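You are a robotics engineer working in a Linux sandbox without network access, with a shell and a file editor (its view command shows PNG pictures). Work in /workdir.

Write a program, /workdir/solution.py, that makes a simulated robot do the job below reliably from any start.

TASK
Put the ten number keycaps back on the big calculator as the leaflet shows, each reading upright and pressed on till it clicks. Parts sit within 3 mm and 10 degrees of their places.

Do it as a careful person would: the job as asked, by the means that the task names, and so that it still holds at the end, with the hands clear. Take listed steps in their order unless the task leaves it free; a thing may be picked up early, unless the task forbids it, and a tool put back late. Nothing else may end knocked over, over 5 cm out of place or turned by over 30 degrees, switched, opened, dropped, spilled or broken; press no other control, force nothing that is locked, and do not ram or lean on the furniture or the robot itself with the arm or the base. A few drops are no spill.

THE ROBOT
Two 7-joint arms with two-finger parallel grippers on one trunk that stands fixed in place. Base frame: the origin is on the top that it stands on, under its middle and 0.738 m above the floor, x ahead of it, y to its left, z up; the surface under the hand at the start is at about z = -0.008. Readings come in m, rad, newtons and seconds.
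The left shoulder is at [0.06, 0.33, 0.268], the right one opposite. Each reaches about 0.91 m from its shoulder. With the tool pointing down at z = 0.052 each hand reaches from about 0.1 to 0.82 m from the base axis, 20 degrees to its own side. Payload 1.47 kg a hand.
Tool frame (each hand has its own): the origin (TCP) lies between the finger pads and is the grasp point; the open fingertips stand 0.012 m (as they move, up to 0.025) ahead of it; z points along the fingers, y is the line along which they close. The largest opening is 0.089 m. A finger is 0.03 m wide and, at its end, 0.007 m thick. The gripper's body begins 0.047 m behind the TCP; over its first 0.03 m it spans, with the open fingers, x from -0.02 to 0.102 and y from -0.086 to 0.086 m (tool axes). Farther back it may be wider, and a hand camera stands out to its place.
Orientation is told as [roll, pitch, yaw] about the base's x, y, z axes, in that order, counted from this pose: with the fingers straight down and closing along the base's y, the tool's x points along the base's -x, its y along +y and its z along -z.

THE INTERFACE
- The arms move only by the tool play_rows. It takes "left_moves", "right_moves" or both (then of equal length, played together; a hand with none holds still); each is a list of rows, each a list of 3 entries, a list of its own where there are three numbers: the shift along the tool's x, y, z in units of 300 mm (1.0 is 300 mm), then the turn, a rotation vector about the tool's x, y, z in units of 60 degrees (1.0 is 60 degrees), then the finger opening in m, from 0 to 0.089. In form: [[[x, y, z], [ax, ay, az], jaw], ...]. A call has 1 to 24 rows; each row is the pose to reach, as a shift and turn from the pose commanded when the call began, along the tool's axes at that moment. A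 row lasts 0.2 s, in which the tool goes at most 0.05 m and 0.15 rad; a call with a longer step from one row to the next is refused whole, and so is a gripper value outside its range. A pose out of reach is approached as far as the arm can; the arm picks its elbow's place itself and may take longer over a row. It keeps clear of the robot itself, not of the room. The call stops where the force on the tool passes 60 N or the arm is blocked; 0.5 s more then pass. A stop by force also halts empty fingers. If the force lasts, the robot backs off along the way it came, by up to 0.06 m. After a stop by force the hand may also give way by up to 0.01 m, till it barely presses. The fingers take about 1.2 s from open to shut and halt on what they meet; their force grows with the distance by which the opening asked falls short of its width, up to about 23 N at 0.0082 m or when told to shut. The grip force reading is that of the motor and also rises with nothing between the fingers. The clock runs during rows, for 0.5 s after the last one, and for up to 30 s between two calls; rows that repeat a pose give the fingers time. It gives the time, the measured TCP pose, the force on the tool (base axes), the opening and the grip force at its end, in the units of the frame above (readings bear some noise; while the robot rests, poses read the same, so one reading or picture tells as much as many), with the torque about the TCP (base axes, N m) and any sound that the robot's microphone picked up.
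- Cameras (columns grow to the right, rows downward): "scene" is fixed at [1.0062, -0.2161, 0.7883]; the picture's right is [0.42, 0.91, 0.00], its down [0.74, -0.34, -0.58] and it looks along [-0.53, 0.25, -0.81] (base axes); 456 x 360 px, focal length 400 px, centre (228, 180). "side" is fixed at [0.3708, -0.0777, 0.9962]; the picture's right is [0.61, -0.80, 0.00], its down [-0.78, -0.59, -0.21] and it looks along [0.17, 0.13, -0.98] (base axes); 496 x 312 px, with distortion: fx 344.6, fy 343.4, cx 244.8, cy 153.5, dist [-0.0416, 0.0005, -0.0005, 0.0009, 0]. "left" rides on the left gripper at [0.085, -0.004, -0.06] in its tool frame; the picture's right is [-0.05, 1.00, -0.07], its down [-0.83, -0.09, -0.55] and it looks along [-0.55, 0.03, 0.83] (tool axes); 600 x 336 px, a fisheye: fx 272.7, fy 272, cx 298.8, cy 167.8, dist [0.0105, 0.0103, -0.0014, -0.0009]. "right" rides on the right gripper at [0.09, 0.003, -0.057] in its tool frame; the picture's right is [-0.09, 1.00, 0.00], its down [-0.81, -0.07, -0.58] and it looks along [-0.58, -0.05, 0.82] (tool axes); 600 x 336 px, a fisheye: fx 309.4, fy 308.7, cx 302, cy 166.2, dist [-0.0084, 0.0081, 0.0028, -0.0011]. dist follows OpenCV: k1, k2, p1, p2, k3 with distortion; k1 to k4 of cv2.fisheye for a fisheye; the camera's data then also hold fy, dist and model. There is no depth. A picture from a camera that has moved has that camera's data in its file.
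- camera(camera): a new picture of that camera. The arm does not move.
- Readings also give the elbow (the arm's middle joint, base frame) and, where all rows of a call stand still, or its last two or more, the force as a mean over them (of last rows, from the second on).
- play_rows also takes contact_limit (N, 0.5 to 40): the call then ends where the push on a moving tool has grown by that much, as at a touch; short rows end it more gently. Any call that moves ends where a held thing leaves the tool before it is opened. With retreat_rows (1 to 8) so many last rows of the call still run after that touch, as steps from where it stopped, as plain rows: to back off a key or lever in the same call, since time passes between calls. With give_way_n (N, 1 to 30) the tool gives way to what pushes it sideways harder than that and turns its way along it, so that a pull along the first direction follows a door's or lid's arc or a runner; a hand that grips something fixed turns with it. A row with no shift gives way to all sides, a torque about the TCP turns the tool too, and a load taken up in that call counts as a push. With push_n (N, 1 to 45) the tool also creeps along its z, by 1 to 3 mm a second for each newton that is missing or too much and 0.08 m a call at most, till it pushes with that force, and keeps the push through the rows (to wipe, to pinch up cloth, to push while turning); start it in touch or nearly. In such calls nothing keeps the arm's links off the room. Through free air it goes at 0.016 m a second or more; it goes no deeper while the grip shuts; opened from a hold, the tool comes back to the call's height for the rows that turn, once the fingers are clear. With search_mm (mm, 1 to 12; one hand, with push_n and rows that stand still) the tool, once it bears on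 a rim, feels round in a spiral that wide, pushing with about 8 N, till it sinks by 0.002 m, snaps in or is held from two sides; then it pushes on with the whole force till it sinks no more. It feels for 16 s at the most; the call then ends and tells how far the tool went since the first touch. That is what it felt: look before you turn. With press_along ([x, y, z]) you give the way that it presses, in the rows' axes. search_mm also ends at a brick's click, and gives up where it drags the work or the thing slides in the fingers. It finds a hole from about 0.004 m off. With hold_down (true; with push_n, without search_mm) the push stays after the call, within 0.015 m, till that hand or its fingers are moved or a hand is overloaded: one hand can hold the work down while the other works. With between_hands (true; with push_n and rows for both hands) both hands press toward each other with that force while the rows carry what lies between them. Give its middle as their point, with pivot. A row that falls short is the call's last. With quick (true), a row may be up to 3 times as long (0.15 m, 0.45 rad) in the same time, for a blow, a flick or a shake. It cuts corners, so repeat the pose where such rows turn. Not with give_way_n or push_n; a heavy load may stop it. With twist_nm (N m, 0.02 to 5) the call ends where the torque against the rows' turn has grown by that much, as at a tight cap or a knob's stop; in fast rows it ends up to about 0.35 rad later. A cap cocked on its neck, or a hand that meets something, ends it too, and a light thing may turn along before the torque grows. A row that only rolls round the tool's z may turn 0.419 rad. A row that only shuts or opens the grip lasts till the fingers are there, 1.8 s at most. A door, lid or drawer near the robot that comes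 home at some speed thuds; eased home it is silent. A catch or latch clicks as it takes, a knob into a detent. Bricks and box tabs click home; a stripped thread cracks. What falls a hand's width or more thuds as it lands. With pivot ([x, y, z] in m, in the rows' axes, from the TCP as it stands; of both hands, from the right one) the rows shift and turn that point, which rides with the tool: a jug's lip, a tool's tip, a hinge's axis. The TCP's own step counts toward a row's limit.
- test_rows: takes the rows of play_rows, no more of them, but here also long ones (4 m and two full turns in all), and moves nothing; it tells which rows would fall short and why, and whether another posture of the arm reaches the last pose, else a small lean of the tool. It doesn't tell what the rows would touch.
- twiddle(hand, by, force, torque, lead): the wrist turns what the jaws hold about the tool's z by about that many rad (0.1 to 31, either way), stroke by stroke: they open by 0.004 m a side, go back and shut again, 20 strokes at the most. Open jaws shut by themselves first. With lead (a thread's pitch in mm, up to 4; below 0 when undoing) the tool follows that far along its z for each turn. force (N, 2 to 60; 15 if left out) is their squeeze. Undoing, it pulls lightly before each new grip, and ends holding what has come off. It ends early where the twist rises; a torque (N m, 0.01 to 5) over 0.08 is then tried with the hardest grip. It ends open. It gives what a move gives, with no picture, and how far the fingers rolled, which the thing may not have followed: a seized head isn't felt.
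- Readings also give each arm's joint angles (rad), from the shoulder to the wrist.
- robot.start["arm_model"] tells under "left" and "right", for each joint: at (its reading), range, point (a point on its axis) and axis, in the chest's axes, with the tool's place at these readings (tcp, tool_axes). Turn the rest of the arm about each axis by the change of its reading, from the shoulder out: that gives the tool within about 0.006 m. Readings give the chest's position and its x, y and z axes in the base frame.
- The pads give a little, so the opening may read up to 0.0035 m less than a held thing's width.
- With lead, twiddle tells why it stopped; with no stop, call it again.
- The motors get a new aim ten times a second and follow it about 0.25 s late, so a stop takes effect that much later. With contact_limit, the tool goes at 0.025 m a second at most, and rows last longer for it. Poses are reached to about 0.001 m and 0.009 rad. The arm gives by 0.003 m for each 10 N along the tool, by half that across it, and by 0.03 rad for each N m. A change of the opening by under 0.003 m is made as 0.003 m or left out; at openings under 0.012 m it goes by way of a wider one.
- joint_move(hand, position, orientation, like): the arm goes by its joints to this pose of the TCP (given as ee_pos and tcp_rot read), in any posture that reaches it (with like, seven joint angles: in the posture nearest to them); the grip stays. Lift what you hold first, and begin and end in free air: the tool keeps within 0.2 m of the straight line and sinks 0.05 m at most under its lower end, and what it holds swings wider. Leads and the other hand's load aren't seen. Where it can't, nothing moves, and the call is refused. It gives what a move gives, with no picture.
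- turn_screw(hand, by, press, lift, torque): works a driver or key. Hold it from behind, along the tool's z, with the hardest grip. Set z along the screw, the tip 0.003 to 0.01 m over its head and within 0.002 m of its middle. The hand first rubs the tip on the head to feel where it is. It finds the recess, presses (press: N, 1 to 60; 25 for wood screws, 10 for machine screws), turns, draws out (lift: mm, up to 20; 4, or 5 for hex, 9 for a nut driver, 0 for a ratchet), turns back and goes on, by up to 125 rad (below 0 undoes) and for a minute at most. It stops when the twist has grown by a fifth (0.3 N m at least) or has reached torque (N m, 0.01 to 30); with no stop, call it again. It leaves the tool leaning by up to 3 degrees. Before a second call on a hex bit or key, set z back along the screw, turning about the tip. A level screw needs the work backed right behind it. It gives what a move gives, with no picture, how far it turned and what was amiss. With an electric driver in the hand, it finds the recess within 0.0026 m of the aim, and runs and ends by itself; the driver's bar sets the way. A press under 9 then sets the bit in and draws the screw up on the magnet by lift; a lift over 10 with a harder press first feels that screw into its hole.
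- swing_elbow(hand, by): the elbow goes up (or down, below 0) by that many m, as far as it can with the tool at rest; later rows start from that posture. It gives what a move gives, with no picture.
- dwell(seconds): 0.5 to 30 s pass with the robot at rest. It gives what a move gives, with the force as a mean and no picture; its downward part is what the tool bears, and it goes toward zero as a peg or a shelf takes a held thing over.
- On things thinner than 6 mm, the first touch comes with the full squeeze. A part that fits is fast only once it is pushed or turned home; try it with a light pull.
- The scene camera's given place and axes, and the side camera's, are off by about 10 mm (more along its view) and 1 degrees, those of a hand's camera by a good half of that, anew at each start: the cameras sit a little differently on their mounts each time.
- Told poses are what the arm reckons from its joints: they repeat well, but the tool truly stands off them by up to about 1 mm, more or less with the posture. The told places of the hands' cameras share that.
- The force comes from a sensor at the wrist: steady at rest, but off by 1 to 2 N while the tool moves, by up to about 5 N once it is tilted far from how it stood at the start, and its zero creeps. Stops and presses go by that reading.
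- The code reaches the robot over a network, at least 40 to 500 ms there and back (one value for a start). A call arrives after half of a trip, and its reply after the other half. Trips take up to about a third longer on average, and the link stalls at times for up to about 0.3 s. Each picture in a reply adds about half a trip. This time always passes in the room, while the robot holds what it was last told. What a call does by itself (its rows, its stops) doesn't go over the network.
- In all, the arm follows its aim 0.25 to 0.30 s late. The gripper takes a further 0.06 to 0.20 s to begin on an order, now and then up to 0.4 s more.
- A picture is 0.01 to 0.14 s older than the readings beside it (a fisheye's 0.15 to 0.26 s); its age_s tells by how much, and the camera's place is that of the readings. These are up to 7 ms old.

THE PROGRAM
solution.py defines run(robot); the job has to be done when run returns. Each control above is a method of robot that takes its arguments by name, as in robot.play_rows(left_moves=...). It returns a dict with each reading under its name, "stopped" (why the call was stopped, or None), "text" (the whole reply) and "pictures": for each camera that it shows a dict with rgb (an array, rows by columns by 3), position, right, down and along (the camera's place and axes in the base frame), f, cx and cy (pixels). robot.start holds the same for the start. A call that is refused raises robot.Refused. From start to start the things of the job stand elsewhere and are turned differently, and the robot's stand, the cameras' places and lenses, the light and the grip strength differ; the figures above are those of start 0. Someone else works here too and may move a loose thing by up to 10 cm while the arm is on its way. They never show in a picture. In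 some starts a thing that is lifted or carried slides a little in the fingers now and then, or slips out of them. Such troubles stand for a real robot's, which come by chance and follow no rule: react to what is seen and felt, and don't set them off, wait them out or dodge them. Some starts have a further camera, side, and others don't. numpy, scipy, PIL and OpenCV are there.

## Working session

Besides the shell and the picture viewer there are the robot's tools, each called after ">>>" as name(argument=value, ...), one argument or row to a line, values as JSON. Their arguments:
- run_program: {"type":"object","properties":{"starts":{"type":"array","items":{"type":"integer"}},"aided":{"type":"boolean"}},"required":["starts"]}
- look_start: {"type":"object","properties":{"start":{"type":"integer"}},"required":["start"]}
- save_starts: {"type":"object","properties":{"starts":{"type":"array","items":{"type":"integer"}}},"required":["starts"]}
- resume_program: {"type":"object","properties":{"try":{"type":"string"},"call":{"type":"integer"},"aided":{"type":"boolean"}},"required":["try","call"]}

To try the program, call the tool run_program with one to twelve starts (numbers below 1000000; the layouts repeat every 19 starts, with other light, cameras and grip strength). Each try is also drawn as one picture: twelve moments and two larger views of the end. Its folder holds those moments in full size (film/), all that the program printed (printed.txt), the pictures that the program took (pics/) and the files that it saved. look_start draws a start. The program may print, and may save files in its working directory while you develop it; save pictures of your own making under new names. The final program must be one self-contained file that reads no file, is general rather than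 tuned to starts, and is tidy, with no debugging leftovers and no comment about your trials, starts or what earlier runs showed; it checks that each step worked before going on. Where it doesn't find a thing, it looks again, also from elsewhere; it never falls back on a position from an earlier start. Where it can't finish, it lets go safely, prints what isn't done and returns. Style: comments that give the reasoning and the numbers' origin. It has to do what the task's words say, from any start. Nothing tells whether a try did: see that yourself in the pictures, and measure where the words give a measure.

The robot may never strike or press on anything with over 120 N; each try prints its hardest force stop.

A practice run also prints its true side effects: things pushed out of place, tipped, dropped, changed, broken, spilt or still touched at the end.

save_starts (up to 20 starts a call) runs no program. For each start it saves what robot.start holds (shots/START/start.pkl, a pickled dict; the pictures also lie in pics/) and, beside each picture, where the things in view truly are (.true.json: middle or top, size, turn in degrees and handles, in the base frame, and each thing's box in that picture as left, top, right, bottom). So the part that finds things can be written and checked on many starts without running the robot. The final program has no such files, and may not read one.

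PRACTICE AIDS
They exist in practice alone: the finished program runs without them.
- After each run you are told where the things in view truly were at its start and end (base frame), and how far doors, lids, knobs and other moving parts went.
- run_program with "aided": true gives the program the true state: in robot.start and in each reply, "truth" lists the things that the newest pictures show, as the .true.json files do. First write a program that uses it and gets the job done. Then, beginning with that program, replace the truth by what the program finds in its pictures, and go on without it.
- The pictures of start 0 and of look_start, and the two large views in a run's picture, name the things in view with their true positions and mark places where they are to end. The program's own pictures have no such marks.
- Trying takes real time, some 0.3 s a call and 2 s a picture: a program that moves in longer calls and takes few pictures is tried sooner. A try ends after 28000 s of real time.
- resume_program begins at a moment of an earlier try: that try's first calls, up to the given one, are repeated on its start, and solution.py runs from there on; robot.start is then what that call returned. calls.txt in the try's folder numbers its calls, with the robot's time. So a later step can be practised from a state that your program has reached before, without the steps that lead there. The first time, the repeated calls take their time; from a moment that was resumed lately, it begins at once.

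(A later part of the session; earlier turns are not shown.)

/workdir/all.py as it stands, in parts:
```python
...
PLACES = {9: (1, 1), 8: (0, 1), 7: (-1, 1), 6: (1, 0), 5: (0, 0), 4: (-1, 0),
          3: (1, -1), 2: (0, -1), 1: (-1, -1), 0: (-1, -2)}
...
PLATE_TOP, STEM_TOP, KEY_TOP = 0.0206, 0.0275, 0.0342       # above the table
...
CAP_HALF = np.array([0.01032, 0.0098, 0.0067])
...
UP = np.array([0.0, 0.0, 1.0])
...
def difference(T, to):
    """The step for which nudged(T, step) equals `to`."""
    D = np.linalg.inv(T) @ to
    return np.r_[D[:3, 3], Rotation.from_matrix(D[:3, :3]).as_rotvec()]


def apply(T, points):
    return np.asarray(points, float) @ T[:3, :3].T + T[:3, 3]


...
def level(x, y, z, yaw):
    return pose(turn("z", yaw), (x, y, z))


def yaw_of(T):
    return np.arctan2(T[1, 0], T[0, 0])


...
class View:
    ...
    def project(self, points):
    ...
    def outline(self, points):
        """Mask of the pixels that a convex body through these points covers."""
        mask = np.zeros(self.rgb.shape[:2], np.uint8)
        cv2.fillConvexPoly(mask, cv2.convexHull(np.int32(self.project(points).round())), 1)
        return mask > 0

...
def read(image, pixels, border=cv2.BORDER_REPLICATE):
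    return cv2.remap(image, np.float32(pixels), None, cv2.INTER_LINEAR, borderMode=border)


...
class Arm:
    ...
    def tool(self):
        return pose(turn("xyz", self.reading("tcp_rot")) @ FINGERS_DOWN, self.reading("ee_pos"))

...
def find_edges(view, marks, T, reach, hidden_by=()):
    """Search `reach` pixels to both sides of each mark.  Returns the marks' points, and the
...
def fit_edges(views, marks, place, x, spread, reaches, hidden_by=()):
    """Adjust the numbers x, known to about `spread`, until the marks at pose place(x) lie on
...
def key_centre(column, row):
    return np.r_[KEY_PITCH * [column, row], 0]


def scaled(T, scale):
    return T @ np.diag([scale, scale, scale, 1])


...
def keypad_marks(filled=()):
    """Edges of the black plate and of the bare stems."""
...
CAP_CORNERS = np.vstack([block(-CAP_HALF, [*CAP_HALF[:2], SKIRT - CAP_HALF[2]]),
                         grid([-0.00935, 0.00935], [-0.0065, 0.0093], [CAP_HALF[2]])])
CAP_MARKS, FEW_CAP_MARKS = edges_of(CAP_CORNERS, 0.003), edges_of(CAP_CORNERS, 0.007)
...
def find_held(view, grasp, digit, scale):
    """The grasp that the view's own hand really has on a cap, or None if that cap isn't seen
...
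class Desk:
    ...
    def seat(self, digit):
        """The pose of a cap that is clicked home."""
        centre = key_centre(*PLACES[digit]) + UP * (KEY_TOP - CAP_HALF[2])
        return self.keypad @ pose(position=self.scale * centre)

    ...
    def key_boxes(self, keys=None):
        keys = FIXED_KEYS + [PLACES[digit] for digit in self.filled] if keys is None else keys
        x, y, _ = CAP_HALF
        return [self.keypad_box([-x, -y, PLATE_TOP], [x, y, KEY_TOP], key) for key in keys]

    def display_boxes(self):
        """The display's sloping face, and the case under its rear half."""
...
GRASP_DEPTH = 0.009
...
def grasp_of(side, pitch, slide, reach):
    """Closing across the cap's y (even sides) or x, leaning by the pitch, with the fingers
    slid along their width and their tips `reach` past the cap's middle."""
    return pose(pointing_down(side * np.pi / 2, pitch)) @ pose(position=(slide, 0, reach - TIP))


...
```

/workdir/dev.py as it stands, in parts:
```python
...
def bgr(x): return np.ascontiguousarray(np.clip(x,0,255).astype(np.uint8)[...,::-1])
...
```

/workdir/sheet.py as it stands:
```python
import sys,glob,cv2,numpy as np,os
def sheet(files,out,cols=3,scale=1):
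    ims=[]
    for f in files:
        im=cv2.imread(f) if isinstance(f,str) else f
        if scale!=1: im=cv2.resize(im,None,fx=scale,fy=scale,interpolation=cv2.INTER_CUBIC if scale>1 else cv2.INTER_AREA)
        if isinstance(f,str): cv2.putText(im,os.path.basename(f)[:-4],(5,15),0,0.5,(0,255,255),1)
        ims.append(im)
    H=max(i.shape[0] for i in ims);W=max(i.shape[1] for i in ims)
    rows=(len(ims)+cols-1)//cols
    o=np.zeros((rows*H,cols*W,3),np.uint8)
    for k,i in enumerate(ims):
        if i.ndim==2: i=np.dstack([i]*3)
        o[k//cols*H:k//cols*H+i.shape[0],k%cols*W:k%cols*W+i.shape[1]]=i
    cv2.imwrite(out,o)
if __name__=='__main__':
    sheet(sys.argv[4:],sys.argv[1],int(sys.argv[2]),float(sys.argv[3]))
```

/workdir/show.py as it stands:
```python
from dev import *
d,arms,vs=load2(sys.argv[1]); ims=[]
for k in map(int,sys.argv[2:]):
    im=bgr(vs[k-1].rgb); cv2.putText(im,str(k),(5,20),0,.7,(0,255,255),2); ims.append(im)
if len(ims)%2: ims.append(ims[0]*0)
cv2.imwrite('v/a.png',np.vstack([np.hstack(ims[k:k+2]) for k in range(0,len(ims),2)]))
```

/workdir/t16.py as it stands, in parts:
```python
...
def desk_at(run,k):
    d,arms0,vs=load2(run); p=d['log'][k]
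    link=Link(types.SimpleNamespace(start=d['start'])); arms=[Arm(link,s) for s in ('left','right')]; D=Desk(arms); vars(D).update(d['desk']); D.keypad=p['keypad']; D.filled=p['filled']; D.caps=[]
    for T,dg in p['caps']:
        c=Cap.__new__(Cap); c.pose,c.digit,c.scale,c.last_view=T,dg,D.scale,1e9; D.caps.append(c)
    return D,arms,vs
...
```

```bash
cd /workdir && for r in 030_start54 030_start69 030_start74 030_start76; do echo == $r; grep -n -B2 -A4 "REFUSED\|REACH\|DESCENT\|transfer  -> False" runs/$r/trace.txt | cut -c1-250; done; echo; grep -n -B6 -A3 "map_again" runs/030_start60/trace.txt | cut -c1-200 | head -20; grep -n -B6 -A3 "track_keypad  view -> False" runs/030_start60/trace.txt | cut -c1-200
```

```text
== 030_start54
31-[  42     78s v  9]       track_keypad  view -> True T[277.6  45.9  -4. ]y-86.5 share 0.99
32-[  42     78s v  9]     calibrate_camera  left -> 0.9532 
33:[  43     80s v  9]         REFUSED joint_move it found no way there; nothing moved left [0.22 0.68 0.38] [-1.14 -0.3   0.    1.91  0.    1.53 -1.68]
34-[  45     85s v  9]       transfer  -> True left T[220. 680. 380.]y-31.0[-1.1 -0.3 -0.   1.9 -0.   1.5 -1.7]
35-[  46     89s v  9]       transfer  -> True right T[355.5  32.  336.7]y120.0[ 0.5 -0.1  0.1  2.   0.6  1.3 -1.7]
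36-[  48     90s v 10]       look right -> view T[355.5  31.6 336.6]y119.8 F[0.1 0.1 0. ] w34.0
37-[  49     92s v 10]       transfer  -> True right T[289.3  22.4 156.9]y120.0[ 0.6 -0.1  0.2  2.5  0.8  0.8 -1.9]
== 030_start69
602-[ 641   1074s v105]     choose_plan  -> Plan(12.6 left [3, -1] stem=False open34 in-tool[ 4.  0. 23.] goal[224. -89.  30.] lean-15 q7 0.4>0.9) 
603-[ 643   1082s v105]       transfer  -> True right T[ 220. -680.  380.]y31.0[-1.1 -0.3 -0.   1.9 -0.   1.5 -1.7]
604:[ 643   1082s v105]         REFUSED joint_move it found no way there; nothing moved left [ 0.085 -0.123  0.13 ] [1.43 0.24 0.03 2.01 0.13 1.13 0.43]
605:[ 645   1086s v105]         REACH left hand ou row 1 (row 1: the arm would meet the other arm; short by 0.018 m and 0.0 rad)
606:[ 646   1088s v105]         DESCENT FAILED T[  85.2 -123.2   69.2]y-55.1 False
607:[ 646   1088s v105]       transfer  -> False left T[  85.2 -123.2   69.2]y-55.1[1.4 0.2 0.1 1.9 0.1 1.3 0.5]
608-[ 646   1088s v105]     move_cap  Cap(2 0.92 sup0.57 m0.76 at[  78.1 -113.     7.3] tilt0 yaw-145) Plan(12.6 left [3, -1] stem=False open34 in-tool[ 4.  0. 23.] goal[224. -89.  30.] lean-15 q7 0.4>0.9) -> False 
609-[ 646   1088s v105]     take_stock  ([ 0.075 -0.109  0.137],[ 0.078 -0.113  0.007]) -> None 
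610-[ 646   1088s v105]     sits_on_stem  Cap(2 0.92 sup0.57 m0.76 at[  78.1 -113.     7.3] tilt0 yaw-145) 2 -> False 
611-[ 646   1088s v105]     choose_plan  -> Plan(14.4 right [22, 2, 0] stem=False open36 in-tool[-12.   -0.2  21.6] goal[222. -89.  31.] lean30 q7 -2.5>-2.3) 
--
613-[ 649   1102s v105]       transfer  -> True right T[  95.9 -123.    66.7]y150.0[ 0.5 -0.7  0.5  3.1  1.   1.  -2.4]
614-[ 651   1103s v106]       look right -> view T[  95.9 -122.5   66.7]y149.9 F[ 1.   2.2 -0.8] w34.1 true in-tool [-13.3  -1.7  62.4] tilt0
615:[ 652   1103s v106]         REACH right hand o row 1 (row 1: the arm would meet the robot's body; short by 0.021 m and 0.0 rad)
616-[ 652   1104s v106]       pick  Cap(2 0.92 sup0.57 m0.76 at[  78.1 -113.     7.3] tilt0 yaw-145) Plan(14.4 right [22, 2, 0] stem=False open36 in-tool[-12.   -0.2  21.6] goal[222. -89.  31.] lean30 q7 -2.5>-2.3) view -> False 
617-[ 653   1106s v106]         set_jaw right 0.0359 -> None T[  95.9 -122.5   66.7]y149.9 F[ 0.9  2.2 -0.8] w36.7
618-[ 655   1108s v106]         set_jaw right 0.0340 -> None T[ 113.4 -133.4  101.2]y149.9 F[ 0.8  2.3 -0.7] w34.1
619-[ 655   1108s v106]       let_go  right 0.0359 -> None 
== 030_start74
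734-[ 799   1388s v126]       look left -> view T[275.  232.3  30.1]y-89.9 F[ 0.3  0.6 -0.1] w20.4 true in-tool [-12.4   0.3  23.2] tilt90
735-[ 800   1389s v126]       lift  left [0.5 0.2 0.1] -> True T[274.9 232.5  35. ]y-89.9 F[ 0.5  0.4 -0.2] w20.4
736:[ 801   1389s v126]           REACH left hand ou row 11 (row 11: the arm would meet the robot's body; short by 0.009 m and 0.052 rad)
737-[ 801   1393s v126]         carry  -> False T[218.1 211.6 190.5]y-64.4 F[ 0.6  0.5 -0.2] w20.4
738-[ 801   1393s v126]       lay_down  left T[292.6 217.7  26.2]y-0.0 [ 0.374 -0.24   0.01   2.766  0.131  0.864  0.286] T[ -0.  -21.9  13.9]y-90.0 -> False 
739-[ 802   1396s v126]         carry  -> True T[275.  232.2 191.2]y-90.4 F[ 0.4  0.4 -0.2] w20.4
740-[ 804   1405s v126]         touch left [-0.    -0.    -0.008] -> True T[274.7 232.6  30.3]y-89.8 F[0.7 0.6 0.8] w20.4
== 030_start76
148-[ 198    318s v 46]         look left -> view T[785.6 160.7  67.2]y0.1 F[-0.2 -1.   0.9] w34.1 true in-tool [ 1.1 -9.4 77.5] tilt0
149-[ 198    318s v 46]           find_face_up  -> Cap(3 0.98 sup0.75 m0.96 at[829.1 170.4   2.8] tilt0 yaw51) 
150:[ 201    327s v 46]           transfer  -> False left T[792.5 161.1  99.8]y-150.0[ 0.3 -0.6  0.   2.4 -0.2  0.8  0.4]
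151-[ 203    332s v 46]           transfer  -> True left T[765.9 148.1 126.7]y-150.0[ 0.3  0.9 -0.   1.  -0.2  1.  -2.2]
152-[ 205    333s v 47]           look left -> view T[766.6 147.8 127.3]y-150.2 F[0.1 0.2 0.3] w34.1
153-[ 205    333s v 47]         identify  [0.829 0.17  0.007] view -> Cap(3 0.93 sup0.61 m0.80 at[829.1 170.    3.9] tilt0 yaw52) 
154-[ 205    333s v 47]         TRUE [829. 170.   3.] tilt 0 yaw 51.0 point off [0. 0. 4.] 

853-[ 900   1507s v140]         look left -> view T[457.9  73.4 417.7]y-89.8 F[0.1 0.1 0.1] w33.6
854-[ 900   1507s v140]         find_leaflet  -> T[488.  -37.7  -8.6]y-73.7 
855-[ 900   1507s v140]       locate_leaflet  () -> None 
856-[ 901   1510s v140]       transfer  -> True left T[332.1  49.5 188.4]y-120.0[ 0.5 -0.2  0.1  2.5  0.7  1.  -2. ]
857-[ 903   1511s v141]       look left -> view T[331.3  49.  187.8]y-119.9 F[0.1 0.  0.4] w33.6
858-[ 903   1511s v141]       track_keypad  view -> True T[311.4  18.6  -8.6]y-81.3 share 1.00
859:[ 903   1511s v141]     map_again  -> None 
860-[ 904   1515s v141]       transfer  -> True left T[292.6 399.1 307.7]y-90.0[-0.7 -0.6 -0.1  2.4  0.4  1.7 -2.3]
861-[ 906   1516s v142]       look left -> view T[292.5 398.9 307.5]y-90.2 F[-0.1  0.1  0.3] w33.6
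862-[ 908   1522s v142]         transfer  -> True left T[276.6 400.7  62.3]y-60.0[-0.7 -0.4 -0.1  3.   0.8  0.8 -2.4]
833-[ 881   1476s v137]       look left -> view T[292.8 363.6  23.9]y-89.9 F[0.3 0.1 0.1] w19.5 true in-tool [ 0.5  0.8 22.9] tilt0
834-[ 882   1477s v137]       lift  left [-0.1  0.   0.2] -> True T[292.3 363.2  28.7]y-90.0 F[0.  0.4 0.1] w19.5
835-[ 882   1477s v137]         find_held  -> T[ 0.6 -0.2 22.6]y-0.0 
836-[ 884   1483s v137]         carry  -> True T[251.5  37.6  59.3]y-81.0 F[ 0.   0.4 -0.2] w19.5
837-[ 886   1484s v138]         look left -> view T[251.6  37.8  59.3]y-81.0 F[-0.1  0.4 -0.2] w19.5 true in-tool [-0.2  0.6 23.3] tilt0
838-[ 886   1484s v138]         find_held  -> T[ 0.6  0.  22.6]y-0.0 
839:[ 886   1484s v138]         track_keypad  view -> False T[310.2  18.1  -9.3]y-81.1 share 0.60
840-[ 886   1484s v138]       put_on_stem  0 Plan(1.4 left [2] stem=True open34 in-tool[ 0.  -0.  22.6] goal[251.  38.  41.] lean0 q7 -2.2>-0.4) view -> False 
841-[ 888   1490s v138]         carry  -> True T[292.6 363.9  60.3]y-89.7 F[ 0.2  0.1 -0.1] w19.5
842-[ 890   1493s v138]         touch left [-0.    -0.    -0.008] -> True T[293.1 363.4  23.7]y-89.7 F[-0.1  0.   0.1] w19.5
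```

```bash
cd /workdir && python3 - <<'E'
import glob,re,numpy as np,collections
S=collections.defaultdict(list);P=collections.defaultdict(list)
for f in glob.glob('/workdir/runs/02[45]*/trace.txt')+glob.glob('/workdir/runs/030*/trace.txt'):
    sh=None
    for l in open(f):
        m=re.search(r'track_keypad.*share ([\d.]+)',l)
        if m: sh=float(m[1])
        if 'choose_plan' in l: sh=None
        m=re.search(r'put_on_stem  (\d) Plan\([\d.]+ \w+ \[(\d)\]',l)
        if m and sh: S[int(m[1])].append((sh,int(m[2])))
        m=re.search(r' press  \w+ (\d)',l)
        if m and sh: P[int(m[1])].append(sh)
for d in range(9,-1,-1): print(d,sorted(S[d])[:5],np.median([s for s,_ in S[d]]),'| press',sorted(P[d])[:3])
E
python3 show.py 030_start60 138 137; cat src/c_edges.py
```

```text
9 [(0.72, 2), (0.78, 2), (0.79, 2), (0.79, 2), (0.82, 2)] 0.84 | press [0.77, 0.8, 0.89]
8 [(0.61, 2), (0.72, 1), (0.77, 0), (0.77, 3), (0.81, 0)] 0.895 | press [0.85, 0.85, 0.86]
7 [(0.57, 2), (0.68, 0), (0.71, 0), (0.78, 0), (0.83, 2)] 0.89 | press [0.84, 0.85, 0.85]
6 [(0.77, 2), (0.8, 2), (0.83, 2), (0.85, 0), (0.85, 2)] 0.9 | press [0.82, 0.86, 0.87]
5 [(0.71, 2), (0.74, 0), (0.77, 2), (0.78, 2), (0.8, 2)] 0.9 | press [0.82, 0.87, 0.88]
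4 [(0.73, 2), (0.73, 2), (0.74, 3), (0.75, 2), (0.76, 2)] 0.9 | press [0.72, 0.75, 0.77]
3 [(0.62, 0), (0.67, 0), (0.75, 0), (0.76, 0), (0.79, 2)] 0.935 | press [0.7, 0.77, 0.84]
2 [(0.8, 1), (0.81, 2), (0.82, 3), (0.87, 3), (0.88, 3)] 0.94 | press [0.74, 0.88, 0.89]
1 [(0.68, 2), (0.72, 2), (0.74, 2), (0.76, 2), (0.8, 2)] 0.9 | press [0.68, 0.7, 0.74]
0 [(0.6, 2), (0.62, 2), (0.64, 2), (0.67, 2), (0.68, 2)] 0.8200000000000001 | press [0.7, 0.77, 0.77]
# ---------------------------------------------------------------- fitting shapes to pictures

def block(low, high):
    return grid(*zip(low, high))


def edges_of(corners, spacing, shade=1):
    """Marks along a convex body's edges.  Each holds its point, the edge's direction, the
    normals of its two faces, and the shade: 1 if the body is paler than its ground, else -1."""
    hull, marks = ConvexHull(corners), []
    for face, others in enumerate(hull.neighbors):
        for k, other in enumerate(others):
            first, second = hull.equations[[face, other], :3]
            if face < other and first @ second < 0.999:
                a, b = corners[np.delete(hull.simplices[face], k)]
                n = max(1, round(np.linalg.norm(b - a) / spacing))
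                marks += [[a + (b - a) * (i + 0.7) / (n + 0.4), unit(b - a), first, second,
                           [shade] * 3] for i in range(n)]
    return np.array(marks)


def seen_edges(view, marks, poses):
    """For each pose and mark: its pixel, the outward normal there, whether it shows, and the
    shade to expect inside (0 at a crease, where either face may be the paler one)."""
    poses = np.asarray(poses)
    points, along, first, second, shade = marks.transpose(1, 0, 2)
    toward_eye = placed(np.linalg.inv(poses), view.camera[None, :3, 3]) - points
    front = [(toward_eye * normal).sum(-1) > 0 for normal in (first, second)]
    on_outline = front[0] != front[1]
    crease = front[0] & front[1] & ((first * second).sum(-1) < 0.7)
    pixels, ahead, outside = (view.project(placed(poses, points + 0.001 * offset))
                              for offset in (0, along, first + second))
    normals = unit((ahead - pixels)[..., ::-1] * [1, -1])
    normals *= np.where(((outside - pixels) * normals).sum(-1, keepdims=True) < 0, -1, 1)
    shows = (on_outline | crease) & (read(view.valid, pixels, cv2.BORDER_CONSTANT) > 0.99)
    return pixels, normals, shows, on_outline * shade[:, 0]


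def edge_strength(view, pixels, normals, shade, width=0.8):
    """Colour contrast across an edge.  It counts little if the wrong side is the paler one."""
    change = read(view.tones, pixels - width * normals) - read(view.tones, pixels + width * normals)
    return np.linalg.norm(change, axis=-1) * np.where(shade * change[..., 3] < 0, 0.25, 1)


def edge_support(views, marks, poses, width=1.0):
    """For each pose, roughly the share of its visible edges that the pictures bear out."""
    total = count = 0
    for view in views:
        pixels, normals, shows, shade = seen_edges(view, marks, poses)
        strength = edge_strength(view, pixels, normals, shade, width)
        sideways = edge_strength(view, pixels, normals[..., ::-1] * [1, -1], 0, width)
        strength = np.maximum(0, strength - sideways)
        weight = shows * np.where(shade == 0, 0.5, 1)
        total += (weight * strength / (strength + 1.5)).sum(1)
        count += weight.sum(1)
    return total / (count + 1e-9)


def narrow(views, marks, poses, spread, stages, boxes=()):
    """Random search for the best supported poses outside the boxes.  In each stage (tries,
    size, keep), every pose takes the best of so many steps of size * spread; the best go on."""
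    def rate(poses):
        inside = clearance(placed(poses, 0.8 * marks[::2, 0]), boxes, 0.0)
        return edge_support(views, marks, poses, 0.6 + size / 2) + 50 * inside

    for tries, size, keep in stages:
        step = RANDOM.normal(0, size * spread, (len(poses) * tries, 6))
        step[::tries] = 0
        moves = np.tile(np.eye(4), (len(step), 1, 1))
        moves[:, :3, 3] = step[:, :3]
        moves[:, :3, :3] = Rotation.from_rotvec(step[:, 3:]).as_matrix()
        poses = np.repeat(poses, tries, 0) @ moves
        support = in_batches(rate, poses)
        best = support.reshape(-1, tries).argmax(1) + np.arange(0, len(poses), tries)
        poses = poses[best[np.argsort(-support[best])[:keep]]]
    return poses


def find_edges(view, marks, T, reach, hidden_by=()):
    """Search `reach` pixels to both sides of each mark.  Returns the marks' points, and the
    pixel, normal and weight of the edge found for each."""
    pixels, normals, shows, shade = (a[0] for a in seen_edges(view, marks, [T]))
    points = apply(T, marks[:, 0])
    rays = unit(view.camera[:3, 3] - points)[:, None] * np.arange(0.004, 0.07, 0.004)[:, None]
    shows &= clearance(points[:, None] + rays, hidden_by, 0.002) > 0.001
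    offsets = steps(reach, 0.25)
    strength = edge_strength(view, pixels[:, None] + offsets[:, None] * normals[:, None],
                             normals[:, None], shade[:, None])
    strength = ndimage.gaussian_filter1d(strength, 2, axis=1, mode="nearest")
    is_peak = strength == ndimage.maximum_filter1d(strength, 3, axis=1, mode="constant", cval=99)
    best = (is_peak * strength * np.exp(-(offsets / reach) ** 2)).argmax(1)
    height = (is_peak * strength)[np.arange(len(best)), best]
    found = marks[:, 0], pixels + offsets[best, None] * normals, normals, height / (height + 1.5)
    return [a[shows] for a in found]


def fit_edges(views, marks, place, x, spread, reaches, hidden_by=()):
    """Adjust the numbers x, known to about `spread`, until the marks at pose place(x) lie on
    the pictures' edges.  Returns x and the share of marks that end within a pixel of one."""
    first, spread = np.array(x, float), np.array(spread)

    def offsets(x):
        T = place(x)
        return np.concatenate([((view.project(apply(T, points)) - pixels) * normals).sum(1)
                               for view, (points, pixels, normals, _) in zip(views, found)])

    def misses(x):
        # The logarithm keeps edges of other things from pulling on the fit.
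        off = offsets(x) / tolerance
        return np.r_[weights * np.sign(off) * np.sqrt(np.log1p(off * off)), (x - first) / spread]

    for reach in reaches:
        found = [find_edges(view, marks, place(x), reach, hidden_by) for view in views]
        weights, tolerance = np.concatenate([f[3] for f in found]), reach / 4
        x = least_squares(misses, x, x_scale=spread, max_nfev=8).x
    on_edge = (np.abs(offsets(x)) < 1) & (weights > 0.25)
    return x, on_edge.sum() / max(len(on_edge), 12)
```

View /workdir/v/a.png

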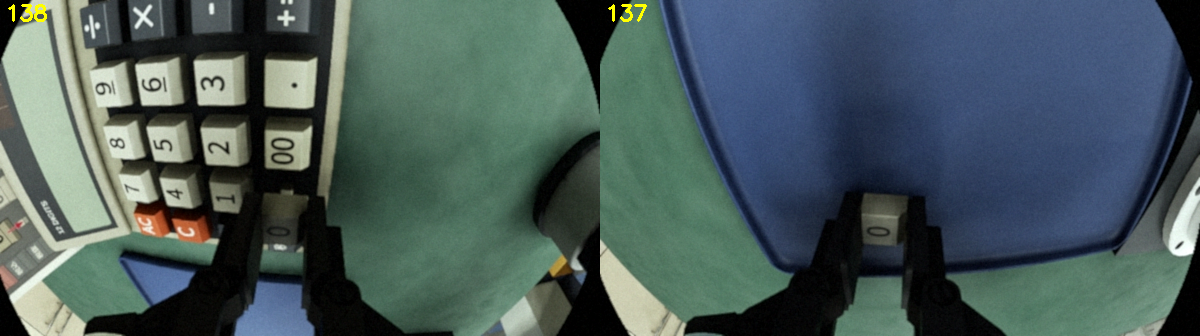

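```bash
cd /workdir && cat dev.py | head -60; cat > t30.py <<'E'
from t16 import *
import re
rows=[]
for f in sorted(glob.glob('runs/030_*/trace.txt')+glob.glob('runs/024_*/trace.txt')):
    run=f.split('/')[1]; D,arms,vs=desk_at(run,20); L=open(f).read().split('\n'); k=None
    for i,l in enumerate(L):
        if 'track_keypad' in l and 'find_held' in L[i-1]: k=int(re.search(r'v *(\d+)\]',l)[1])
        if 'choose_plan' in l: k=None
        m=re.search(r'put_on_stem  (\d) Plan\([\d.]+ \w+ \[(\d)\].*in-tool\[ *(\S+)',l)
        if m and k:
            p=vs.d['log'][k-1]; dg=int(m[1]); g=grasp_of(int(m[2]),0,-float(m[3])/1000,GRASP_DEPTH-CAP_HALF[2]); res=[]
            for mode in (0,1):
                v=vs[k-1]; D.keypad=p['keypad']; D.filled=p['filled']; old=v.valid.copy()
                held=find_held(v,g,dg,D.scale)
                if held is None: break
                if mode: v.valid=old*~v.outline(apply(v.tool@np.linalg.inv(held),CAP_CORNERS*D.scale*1.08))
                z=float(re.search(r'T\[.* (\S+) *\]y',[x for x in L[:i] if 'track_keypad' in x][-1])[1])/1000
                before=level(*D.keypad[:2,3],z,yaw_of(D.keypad)); mv=lambda x: before@level(x[0],x[1],0,x[2])
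                st,sh=fit_edges([v],keypad_marks(D.filled),lambda x: scaled(mv(x),D.scale),np.zeros(3),[.004,.004,.05],(6,4,2,2),D.key_boxes()+D.display_boxes())
                D.keypad=mv(st); res.append((sh,D.seat(dg)[:2,3],yaw_of(D.keypad))); v.valid=old
            if len(res)==2: rows.append((round(res[0][0],2),round(res[1][0],2),round(1000*np.linalg.norm(res[0][1]-res[1][1]),2),round(np.degrees(res[0][2]-res[1][2]),2),dg,run,k))
print(len(rows)); 
for key in (0,1): print(*[tuple(map(str,r)) for r in sorted(rows,key=lambda r:r[key])[:8]],sep='\n'); print()
print(*[tuple(map(str,r)) for r in sorted(rows,key=lambda r:-r[2])[:6]],sep='\n')
E
time python3 t30.py
```

```text
import glob,pickle,types,time,sys
exec(compile(''.join(open(f).read() for f in sorted(glob.glob('/workdir/src/[a-y]_*.py'))),'/workdir/all.py','exec'))
open('/workdir/all.py','w').write(''.join(open(f).read() for f in sorted(glob.glob('/workdir/src/[a-y]_*.py'))))
from sheet import sheet
np.set_printoptions(precision=3,suppress=True,linewidth=170)
DATA=sorted(glob.glob('/workdir/runs/01[34]_*/log.pkl'))
DIG=[4,9,1,6,0,7,2,5,8,3]
def load(f):
    d=pickle.load(open(f,'rb')); arms={s:types.SimpleNamespace(camera_error=np.zeros(6),side=s) for s in ('left','right')}
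    vs=[]
    for p in d['log']:
        a=arms[p['side']]; a.tool=p['tool']; a.opening=p['opening']; v=View(p,a); v.tag=p['tag']; vs.append(v)
    return d['start'],arms,vs
def true_keypad(truth):
    c=[t for t in truth if 'big desk' in t['name']][0]; s=(c['size'][0]+c['size'][1])/(.171+.206)
    return level(*c['centre'][:2],c['foot_top_z'][0],np.radians(c['yaw']))@pose(position=(0,-.0248*s,0)),s
def bgr(x): return np.ascontiguousarray(np.clip(x,0,255).astype(np.uint8)[...,::-1])
def overlay(v,marks,T,k=3,crop=None):
    im=cv2.resize(bgr(v.rgb),None,fx=k,fy=k,interpolation=cv2.INTER_CUBIC)
    px,n,sh,sd=(a[0] for a in seen_edges(v,marks,[T]))
    for p,s in zip(px[sh],sd[sh]): cv2.circle(im,tuple(np.int32(((p+.5)*k-.5).round())),1,(0,0,255) if s else (255,0,255),-1)
    if crop: im=cv2.getRectSubPix(im,(crop*k,crop*k),tuple(np.round(px.mean(0)*k).astype(float)))
    return im

class Lazy:
    def __init__(s,d,arms): s.d,s.arms=d,arms
    def __len__(s): return len(s.d['log'])
    def __getitem__(s,k):
        if isinstance(k,slice): return [s[i] for i in range(*k.indices(len(s)))]
        p=dict(s.d['log'][k]); a=s.arms[p['side']]; a.tool=p['tool']; a.opening=p['opening']; p['rgb']=cv2.imdecode(p['rgb'],1); v=View(p,a); v.p=p; return v
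def load2(run):
    d=pickle.load(open(f'/workdir/runs/{run}/log.pkl','rb'))
    arms={s:types.SimpleNamespace(camera_error=d['err'][s],side=s) for s in ('left','right')}
    return d,arms,Lazy(d,arms)
220
('0.6', '0.85', '0.02', '-0.01', '0', '024_start49', '92')
('0.64', '0.96', '0.05', '0.0', '0', '024_start37', '91')
('0.65', '0.72', '0.04', '-0.04', '3', '030_start72', '88')
('0.66', '1.0', '0.07', '0.07', '0', '024_start42', '94')
('0.68', '0.76', '0.01', '0.01', '3', '024_start49', '66')
('0.68', '0.72', '0.09', '0.01', '5', '030_start69', '79')
('0.69', '0.83', '1.12', '0.02', '0', '024_start35', '107')
('0.69', '0.96', '0.03', '0.01', '0', '024_start41', '91')

('0.72', '0.71', '0.04', '-0.01', '7', '030_start69', '71')
('0.73', '0.71', '0.02', '0.01', '4', '030_start76', '150')
('0.68', '0.72', '0.09', '0.01', '5', '030_start69', '79')
('0.65', '0.72', '0.04', '-0.04', '3', '030_start72', '88')
('0.75', '0.73', '0.06', '-0.06', '4', '024_start40', '76')
('0.71', '0.75', '0.03', '0.0', '7', '024_start49', '50')
('0.68', '0.76', '0.01', '0.01', '3', '024_start49', '66')
('0.78', '0.77', '0.01', '0.0', '9', '024_start41', '45')

('0.69', '0.83', '1.12', '0.02', '0', '024_start35', '107')
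('0.77', '0.85', '0.24', '0.02', '7', '024_start48', '60')
('0.83', '0.9', '0.22', '0.01', '0', '024_start43', '111')
('0.95', '0.95', '0.17', '-0.02', '1', '030_start72', '101')
('0.83', '0.87', '0.11', '-0.06', '4', '024_start41', '71')
('0.97', '1.0', '0.1', '-0.03', '1', '024_start39', '84')
real	0m28.064s
user	0m27.529s
sys	0m0.671s
```

```bash
cd /workdir && grep "v10[78]\]" runs/024_start35/trace.txt | grep "track_keypad\|touch\|put_on\|sits_on\|find_held" | cut -c1-170; cat > t31.py <<'E'
from t16 import *
run,k='024_start35',107
D,arms,vs=desk_at(run,k-1); p=vs.d['log'][k-1]; g=grasp_of(2,0,0,GRASP_DEPTH-CAP_HALF[2]); ims=[]
for mode in (0,1):
    v=vs[k-1]; D.keypad=p['keypad']; old=v.valid.copy(); held=find_held(v,g,0,D.scale)
    if mode: v.valid=old*~v.outline(apply(v.tool@np.linalg.inv(held),CAP_CORNERS*D.scale*1.08))
    before=vs.d['log'][k]['keypad'].copy(); before[:2]=p['keypad'][:2]; mv=lambda x: before@level(x[0],x[1],0,x[2])
    st,sh=fit_edges([v],keypad_marks(D.filled),lambda x: scaled(mv(x),D.scale),np.zeros(3),[.004,.004,.05],(6,4,2,2),D.key_boxes()+D.display_boxes())
    print(sh,st*1000,mv(st)[:3,3]*1000); im=cv2.resize(bgr(v.rgb),None,fx=3,fy=3)
    pts,px,n,w=find_edges(v,keypad_marks(D.filled),scaled(mv(st),D.scale),2,D.key_boxes()+D.display_boxes())
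    for q in v.project(apply(scaled(mv(st),D.scale),pts)): cv2.circle(im,tuple(np.int32((q+.5)*3)),2,(0,0,255),-1)
    ims.append(im[:800,300:1200])
cv2.imwrite('v/a.png',np.hstack(ims))
E
python3 t31.py
```

```text
[ 681    989s v107]         find_held  -> T[ 1.2 -0.1 22.6]y-0.0 
[ 681    989s v107]         track_keypad  view -> True T[277.6  45.8  -3.7]y-86.3 share 0.67
[ 683    992s v107]         touch left [-0.    -0.    -0.009] 6 -> False T[223.2  68.8  49.2]y-86.2 F[-0.5  1.6  2.3] w18.7
[ 688    999s v107]       put_on_stem  0 Plan(1.4 left [2] stem=True open34 in-tool[ 0.  -0.  22.6] goal[224.  70.  45.] lean0 q7 -1.6>-0.5) -> True 
[ 690   1000s v108]       track_keypad  view -> True T[277.7  45.6  -3.7]y-86.4 share 0.89
[ 690   1000s v108]         sits_on_stem  Cap(0 0.95 sup0.66 m0.82 at[223.3  69.6  24.2] tilt2 yaw-85) 0 -> True 
[ 693   1006s v108]         touch left [-0.    -0.    -0.013] -> True T[223.4  69.5  53.8]y-86.2 F[-0.4 -0.1  0.4] w0.0
[ 693   1006s v108]       touch_place  left 0 0.0342 -> 0.0011 
0.6744186046511628 [ 0.187 -0.371  1.464] [277.566  45.752  -3.675]
0.8387096774193549 [-1.058 -0.373  1.633] [277.484  46.995  -3.675]
```

View /workdir/v/a.png

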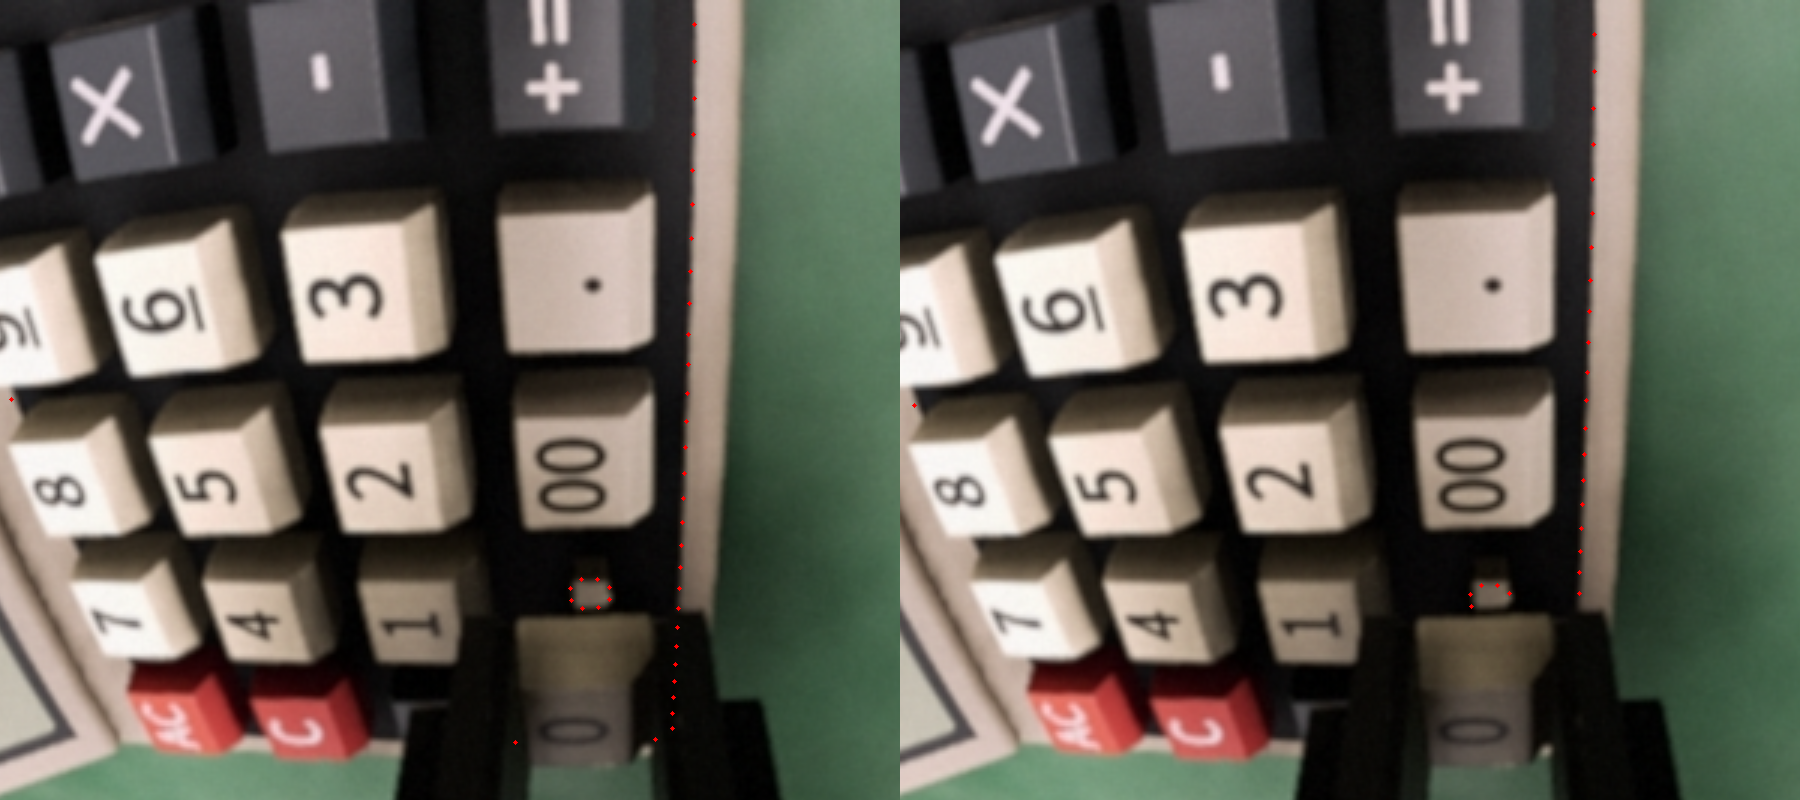

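```bash
cd /workdir && cat > t30.py <<'E'
from t16 import *
import re
rows=[]
top=CAP_MARKS[CAP_MARKS[:,0,2]>CAP_HALF[2]-1e-6]
top=FEW_CAP_MARKS[FEW_CAP_MARKS[:,0,2]>CAP_HALF[2]-1e-6]
def keymarks(keys):
    out=[]
    for key in keys:
        m=top.copy(); m[:,0]+=key_centre(*key)+UP*(KEY_TOP-CAP_HALF[2]); out.append(m)
    return np.vstack(out)
for f in sorted(glob.glob('runs/030_*/trace.txt')+glob.glob('runs/024_*/trace.txt')):
    run=f.split('/')[1]; D,arms,vs=desk_at(run,20); L=open(f).read().split('\n'); k=None
    for i,l in enumerate(L):
        if 'track_keypad' in l and 'find_held' in L[i-1]: k=int(re.search(r'v *(\d+)\]',l)[1])
        if 'choose_plan' in l: k=None
        m=re.search(r'put_on_stem  (\d) Plan\([\d.]+ \w+ \[(\d)\].*in-tool\[ *(\S+)',l)
        if m and k:
            p=vs.d['log'][k-1]; dg=int(m[1]); g=grasp_of(int(m[2]),0,-float(m[3])/1000,GRASP_DEPTH-CAP_HALF[2]); res=[]
            for mode in (0,1,2):
                v=vs[k-1]; D.keypad=p['keypad']; D.filled=p['filled']; old=v.valid.copy()
                held=find_held(v,g,dg,D.scale)
                if held is None: break
                if mode: v.valid=old*~v.outline(apply(v.tool@np.linalg.inv(held),CAP_CORNERS*D.scale*1.08))
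                z=float(re.search(r'T\[.* (\S+) *\]y',[x for x in L[:i] if 'track_keypad' in x][-1])[1])/1000
                before=level(*D.keypad[:2,3],z,yaw_of(D.keypad)); mv=lambda x: before@level(x[0],x[1],0,x[2])
                km=keymarks([(0,-2),(1,-2)]+[PLACES[d] for d in D.filled])
                marks=[keypad_marks(D.filled),np.vstack([keypad_marks(D.filled),km]),km][mode]
                try: st,sh=fit_edges([v],marks,lambda x: scaled(mv(x),D.scale),np.zeros(3),[.004,.004,.05],(6,4,2,2),D.key_boxes()+D.display_boxes())
                except Exception as e: st,sh=np.zeros(3),0
                D.keypad=mv(st); res.append((sh,D.seat(dg),v.tool))
            if len(res)==3: rows.append((dg,int(m[2]),*[r[0] for r in res],*(1000*difference(res[0][1],res[1][1])[:2]),*(1000*difference(res[0][1],res[2][1])[:2]),int(run[:3]),int(run[9:]),k))
R=np.array(rows)
for d in range(9,-1,-1):
    r=R[R[:,0]==d]; print(d,len(r),'min share',r[:,2:5].min(0),'both: mean',r[:,5:7].mean(0),'max',np.abs(r[:,5:7]).max(0),'keys only med',np.median(r[:,7:9],0),'sd',r[:,7:9].std(0))
for s in range(4):
    r=R[(R[:,1]==s)&(R[:,0]<7)]; print('side',s,len(r),np.median(r[:,7:9],0),r[:,7:9].std(0))
print(R[np.argsort(-np.hypot(R[:,5],R[:,6]))[:6]])
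E
time python3 t30.py
```

```text
9 19 min share [0.688 0.725 0.7  ] both: mean [-0.003  0.021] max [0.102 0.297] keys only med [0.137 0.273] sd [0.42  0.394]
8 22 min share [0.717 0.774 0.6  ] both: mean [-0.012  0.031] max [0.126 0.147] keys only med [0.03  0.482] sd [0.421 0.341]
7 23 min share [0.709 0.621 0.625] both: mean [-0.018  0.071] max [0.152 0.35 ] keys only med [-0.138  0.36 ] sd [0.462 0.501]
6 21 min share [0.745 0.73  0.638] both: mean [-0.002  0.037] max [0.063 0.177] keys only med [0.157 0.047] sd [0.297 0.282]
5 21 min share [0.679 0.662 0.643] both: mean [-0.004  0.012] max [0.172 0.065] keys only med [0.027 0.106] sd [0.296 0.276]
4 21 min share [0.73  0.683 0.673] both: mean [0.026 0.048] max [0.53  0.249] keys only med [0.002 0.092] sd [0.381 0.197]
3 23 min share [0.646 0.734 0.652] both: mean [-0.028 -0.019] max [0.263 0.432] keys only med [ 0.001 -0.047] sd [0.375 0.337]
2 24 min share [0.809 0.739 0.667] both: mean [-0.002  0.002] max [0.373 0.116] keys only med [-0.033  0.01 ] sd [0.245 0.189]
1 22 min share [0.718 0.647 0.605] both: mean [0.046 0.075] max [0.551 0.432] keys only med [-0.074  0.169] sd [0.302 0.347]
0 24 min share [0.6   0.589 0.636] both: mean [0.063 0.105] max [0.673 0.679] keys only med [0.065 0.121] sd [0.401 0.269]
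side 0 23 [-0.169  0.09 ] [0.264 0.363]
side 1 21 [ 0.019 -0.142] [0.185 0.16 ]
side 2 73 [0.239 0.092] [0.354 0.314]
side 3 39 [-0.037  0.115] [0.278 0.168]
[[  0.      2.      0.779   0.648   0.85   -0.439   0.679  -0.846   0.779  30.     76.    239.   ]
 [  0.      3.      0.697   0.589   0.743  -0.525   0.511  -0.796   0.55   30.     69.    192.   ]
 [  0.      2.      0.69    0.919   0.953   0.673   0.276   0.708   0.333  24.     41.     91.   ]
 [  1.      2.      0.774   0.909   0.958   0.551   0.31    0.555   0.38   24.     37.     83.   ]
 [  1.      2.      0.718   0.873   0.918   0.442   0.432   0.429   0.548  24.     41.     83.   ]
 [  4.      2.      0.747   0.881   0.955   0.511   0.249   0.552   0.273  24.     37.     67.   ]]
real	0m44.671s
user	0m44.363s
sys	0m0.419s
```

```bash
cd /workdir && cat > t32.py <<'E'
from t16 import *
import re
rng=np.random.default_rng(1); rows=[]
top=FEW_CAP_MARKS[FEW_CAP_MARKS[:,0,2]>CAP_HALF[2]-1e-6]
def keymarks(keys):
    out=[]
    for key in keys:
        m=top.copy(); m[:,0]+=key_centre(*key)+UP*(KEY_TOP-CAP_HALF[2]); out.append(m)
    return np.vstack(out)
for f in sorted(glob.glob('runs/030_*/trace.txt')+glob.glob('runs/024_*/trace.txt')):
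    run=f.split('/')[1]; D,arms,vs=desk_at(run,20); L=open(f).read().split('\n')
    for i,l in enumerate(L):
        m=re.search(r'v *(\d+)\] +track_keypad  view -> True T\[(.*)\]y(\S+)',l)
        if not m: continue
        k=int(m[1]); p=vs.d['log'][k-1]; v=vs[k-1]; D.filled=p['filled']; K=level(*np.array(m[2].split(),float)/1000,np.radians(float(m[3])))
        if p['opening']<.025: v.valid*=~v.outline(apply(v.tool@np.linalg.inv(grasp_of(0,0,0,GRASP_DEPTH-CAP_HALF[2])),CAP_CORNERS*D.scale*1.08))
        a=rng.random()*6.28; r=rng.uniform(.015,.1); res=[]
        for before in (K@level(*rng.normal(0,.0007,2),0,0),K@level(r*np.cos(a),r*np.sin(a),0,rng.normal(0,.03))):
            D.keypad=before; mv=lambda x: before@level(x[0],x[1],0,x[2])
            for marks in (keypad_marks(D.filled),np.vstack([keypad_marks(D.filled),keymarks([(0,-2),(1,-2)]+[PLACES[d] for d in D.filled])])):
                st,sh=fit_edges([v],marks,lambda x: scaled(mv(x),D.scale),np.zeros(3),[.004,.004,.05],(6,4,2,2),D.key_boxes()+D.display_boxes())
                res+=[sh,1000*np.linalg.norm((mv(st)-K)[:3,3])]
        rows.append(res+[len(D.filled),int(run[:3]),int(run[9:]),k])
R=np.array(rows); print(len(R))
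print('good share old',np.percentile(R[:,0],[0,1,5,50]),'new',np.percentile(R[:,2],[0,1,5,50]))
print('good err old',np.percentile(R[:,1],[50,95,99,100]),'new',np.percentile(R[:,3],[50,95,99,100]))
print('bad share old',np.percentile(R[:,4],[50,90,95,99,100]),'new',np.percentile(R[:,6],[50,90,95,99,100]))
print(R[np.argsort(-R[:,1])[:5]]); print(R[np.argsort(-R[:,3])[:5]]); print(R[np.argsort(R[:,2])[:5]])
E
time python3 t32.py
```

```text
674
good share old [0.587 0.73  0.792 0.962] new [0.617 0.652 0.731 0.912]
good err old [0.047 0.192 0.331 1.158] new [0.095 0.434 0.695 1.063]
bad share old [0.224 0.474 0.547 0.691 0.86 ] new [0.195 0.372 0.456 0.571 0.776]
[[  0.828   1.158   0.711   0.625   0.259  37.018   0.164  36.961   9.     24.     35.    107.   ]
 [  0.84    0.63    0.856   0.627   0.238  60.274   0.152  60.661   8.     24.     41.     83.   ]
 [  0.848   0.429   0.872   0.226   0.516  33.095   0.25   39.017   4.     30.     60.     90.   ]
 [  0.965   0.38    0.914   0.296   0.177  30.294   0.177  29.192   7.     30.     62.    110.   ]
 [  0.935   0.36    0.951   0.366   0.212  97.16    0.163  96.185   7.     24.     41.     80.   ]]
[[  0.786   0.048   0.636   1.063   0.221  46.541   0.168  48.845   9.     24.     49.     93.   ]
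 [  0.864   0.042   0.791   1.036   0.348  52.666   0.311  52.705   9.     24.     35.    108.   ]
 [  0.707   0.046   0.848   0.979   0.583  29.949   0.776  26.621   9.     30.     74.    199.   ]
 [  0.829   0.102   0.92    0.831   0.424  44.253   0.175  45.337   9.     30.     72.    111.   ]
 [  0.962   0.021   0.91    0.757   0.271  86.349   0.163  85.365   9.     24.     41.     91.   ]]
[[  0.863   0.014   0.617   0.4     0.139  98.01    0.142  97.546   9.     30.     69.    192.   ]
 [  1.      0.036   0.625   0.145   0.45   27.252   0.459  27.126   9.     30.     65.    245.   ]
 [  0.695   0.047   0.633   0.109   0.135  96.889   0.072  94.566   2.     30.     69.     71.   ]
 [  0.786   0.048   0.636   1.063   0.221  46.541   0.168  48.845   9.     24.     49.     93.   ]
 [  0.875   0.06    0.642   0.596   0.455  26.138   0.437  26.049   9.     30.     76.    239.   ]]
real	1m40.370s
user	1m39.868s
sys	0m0.561s
```

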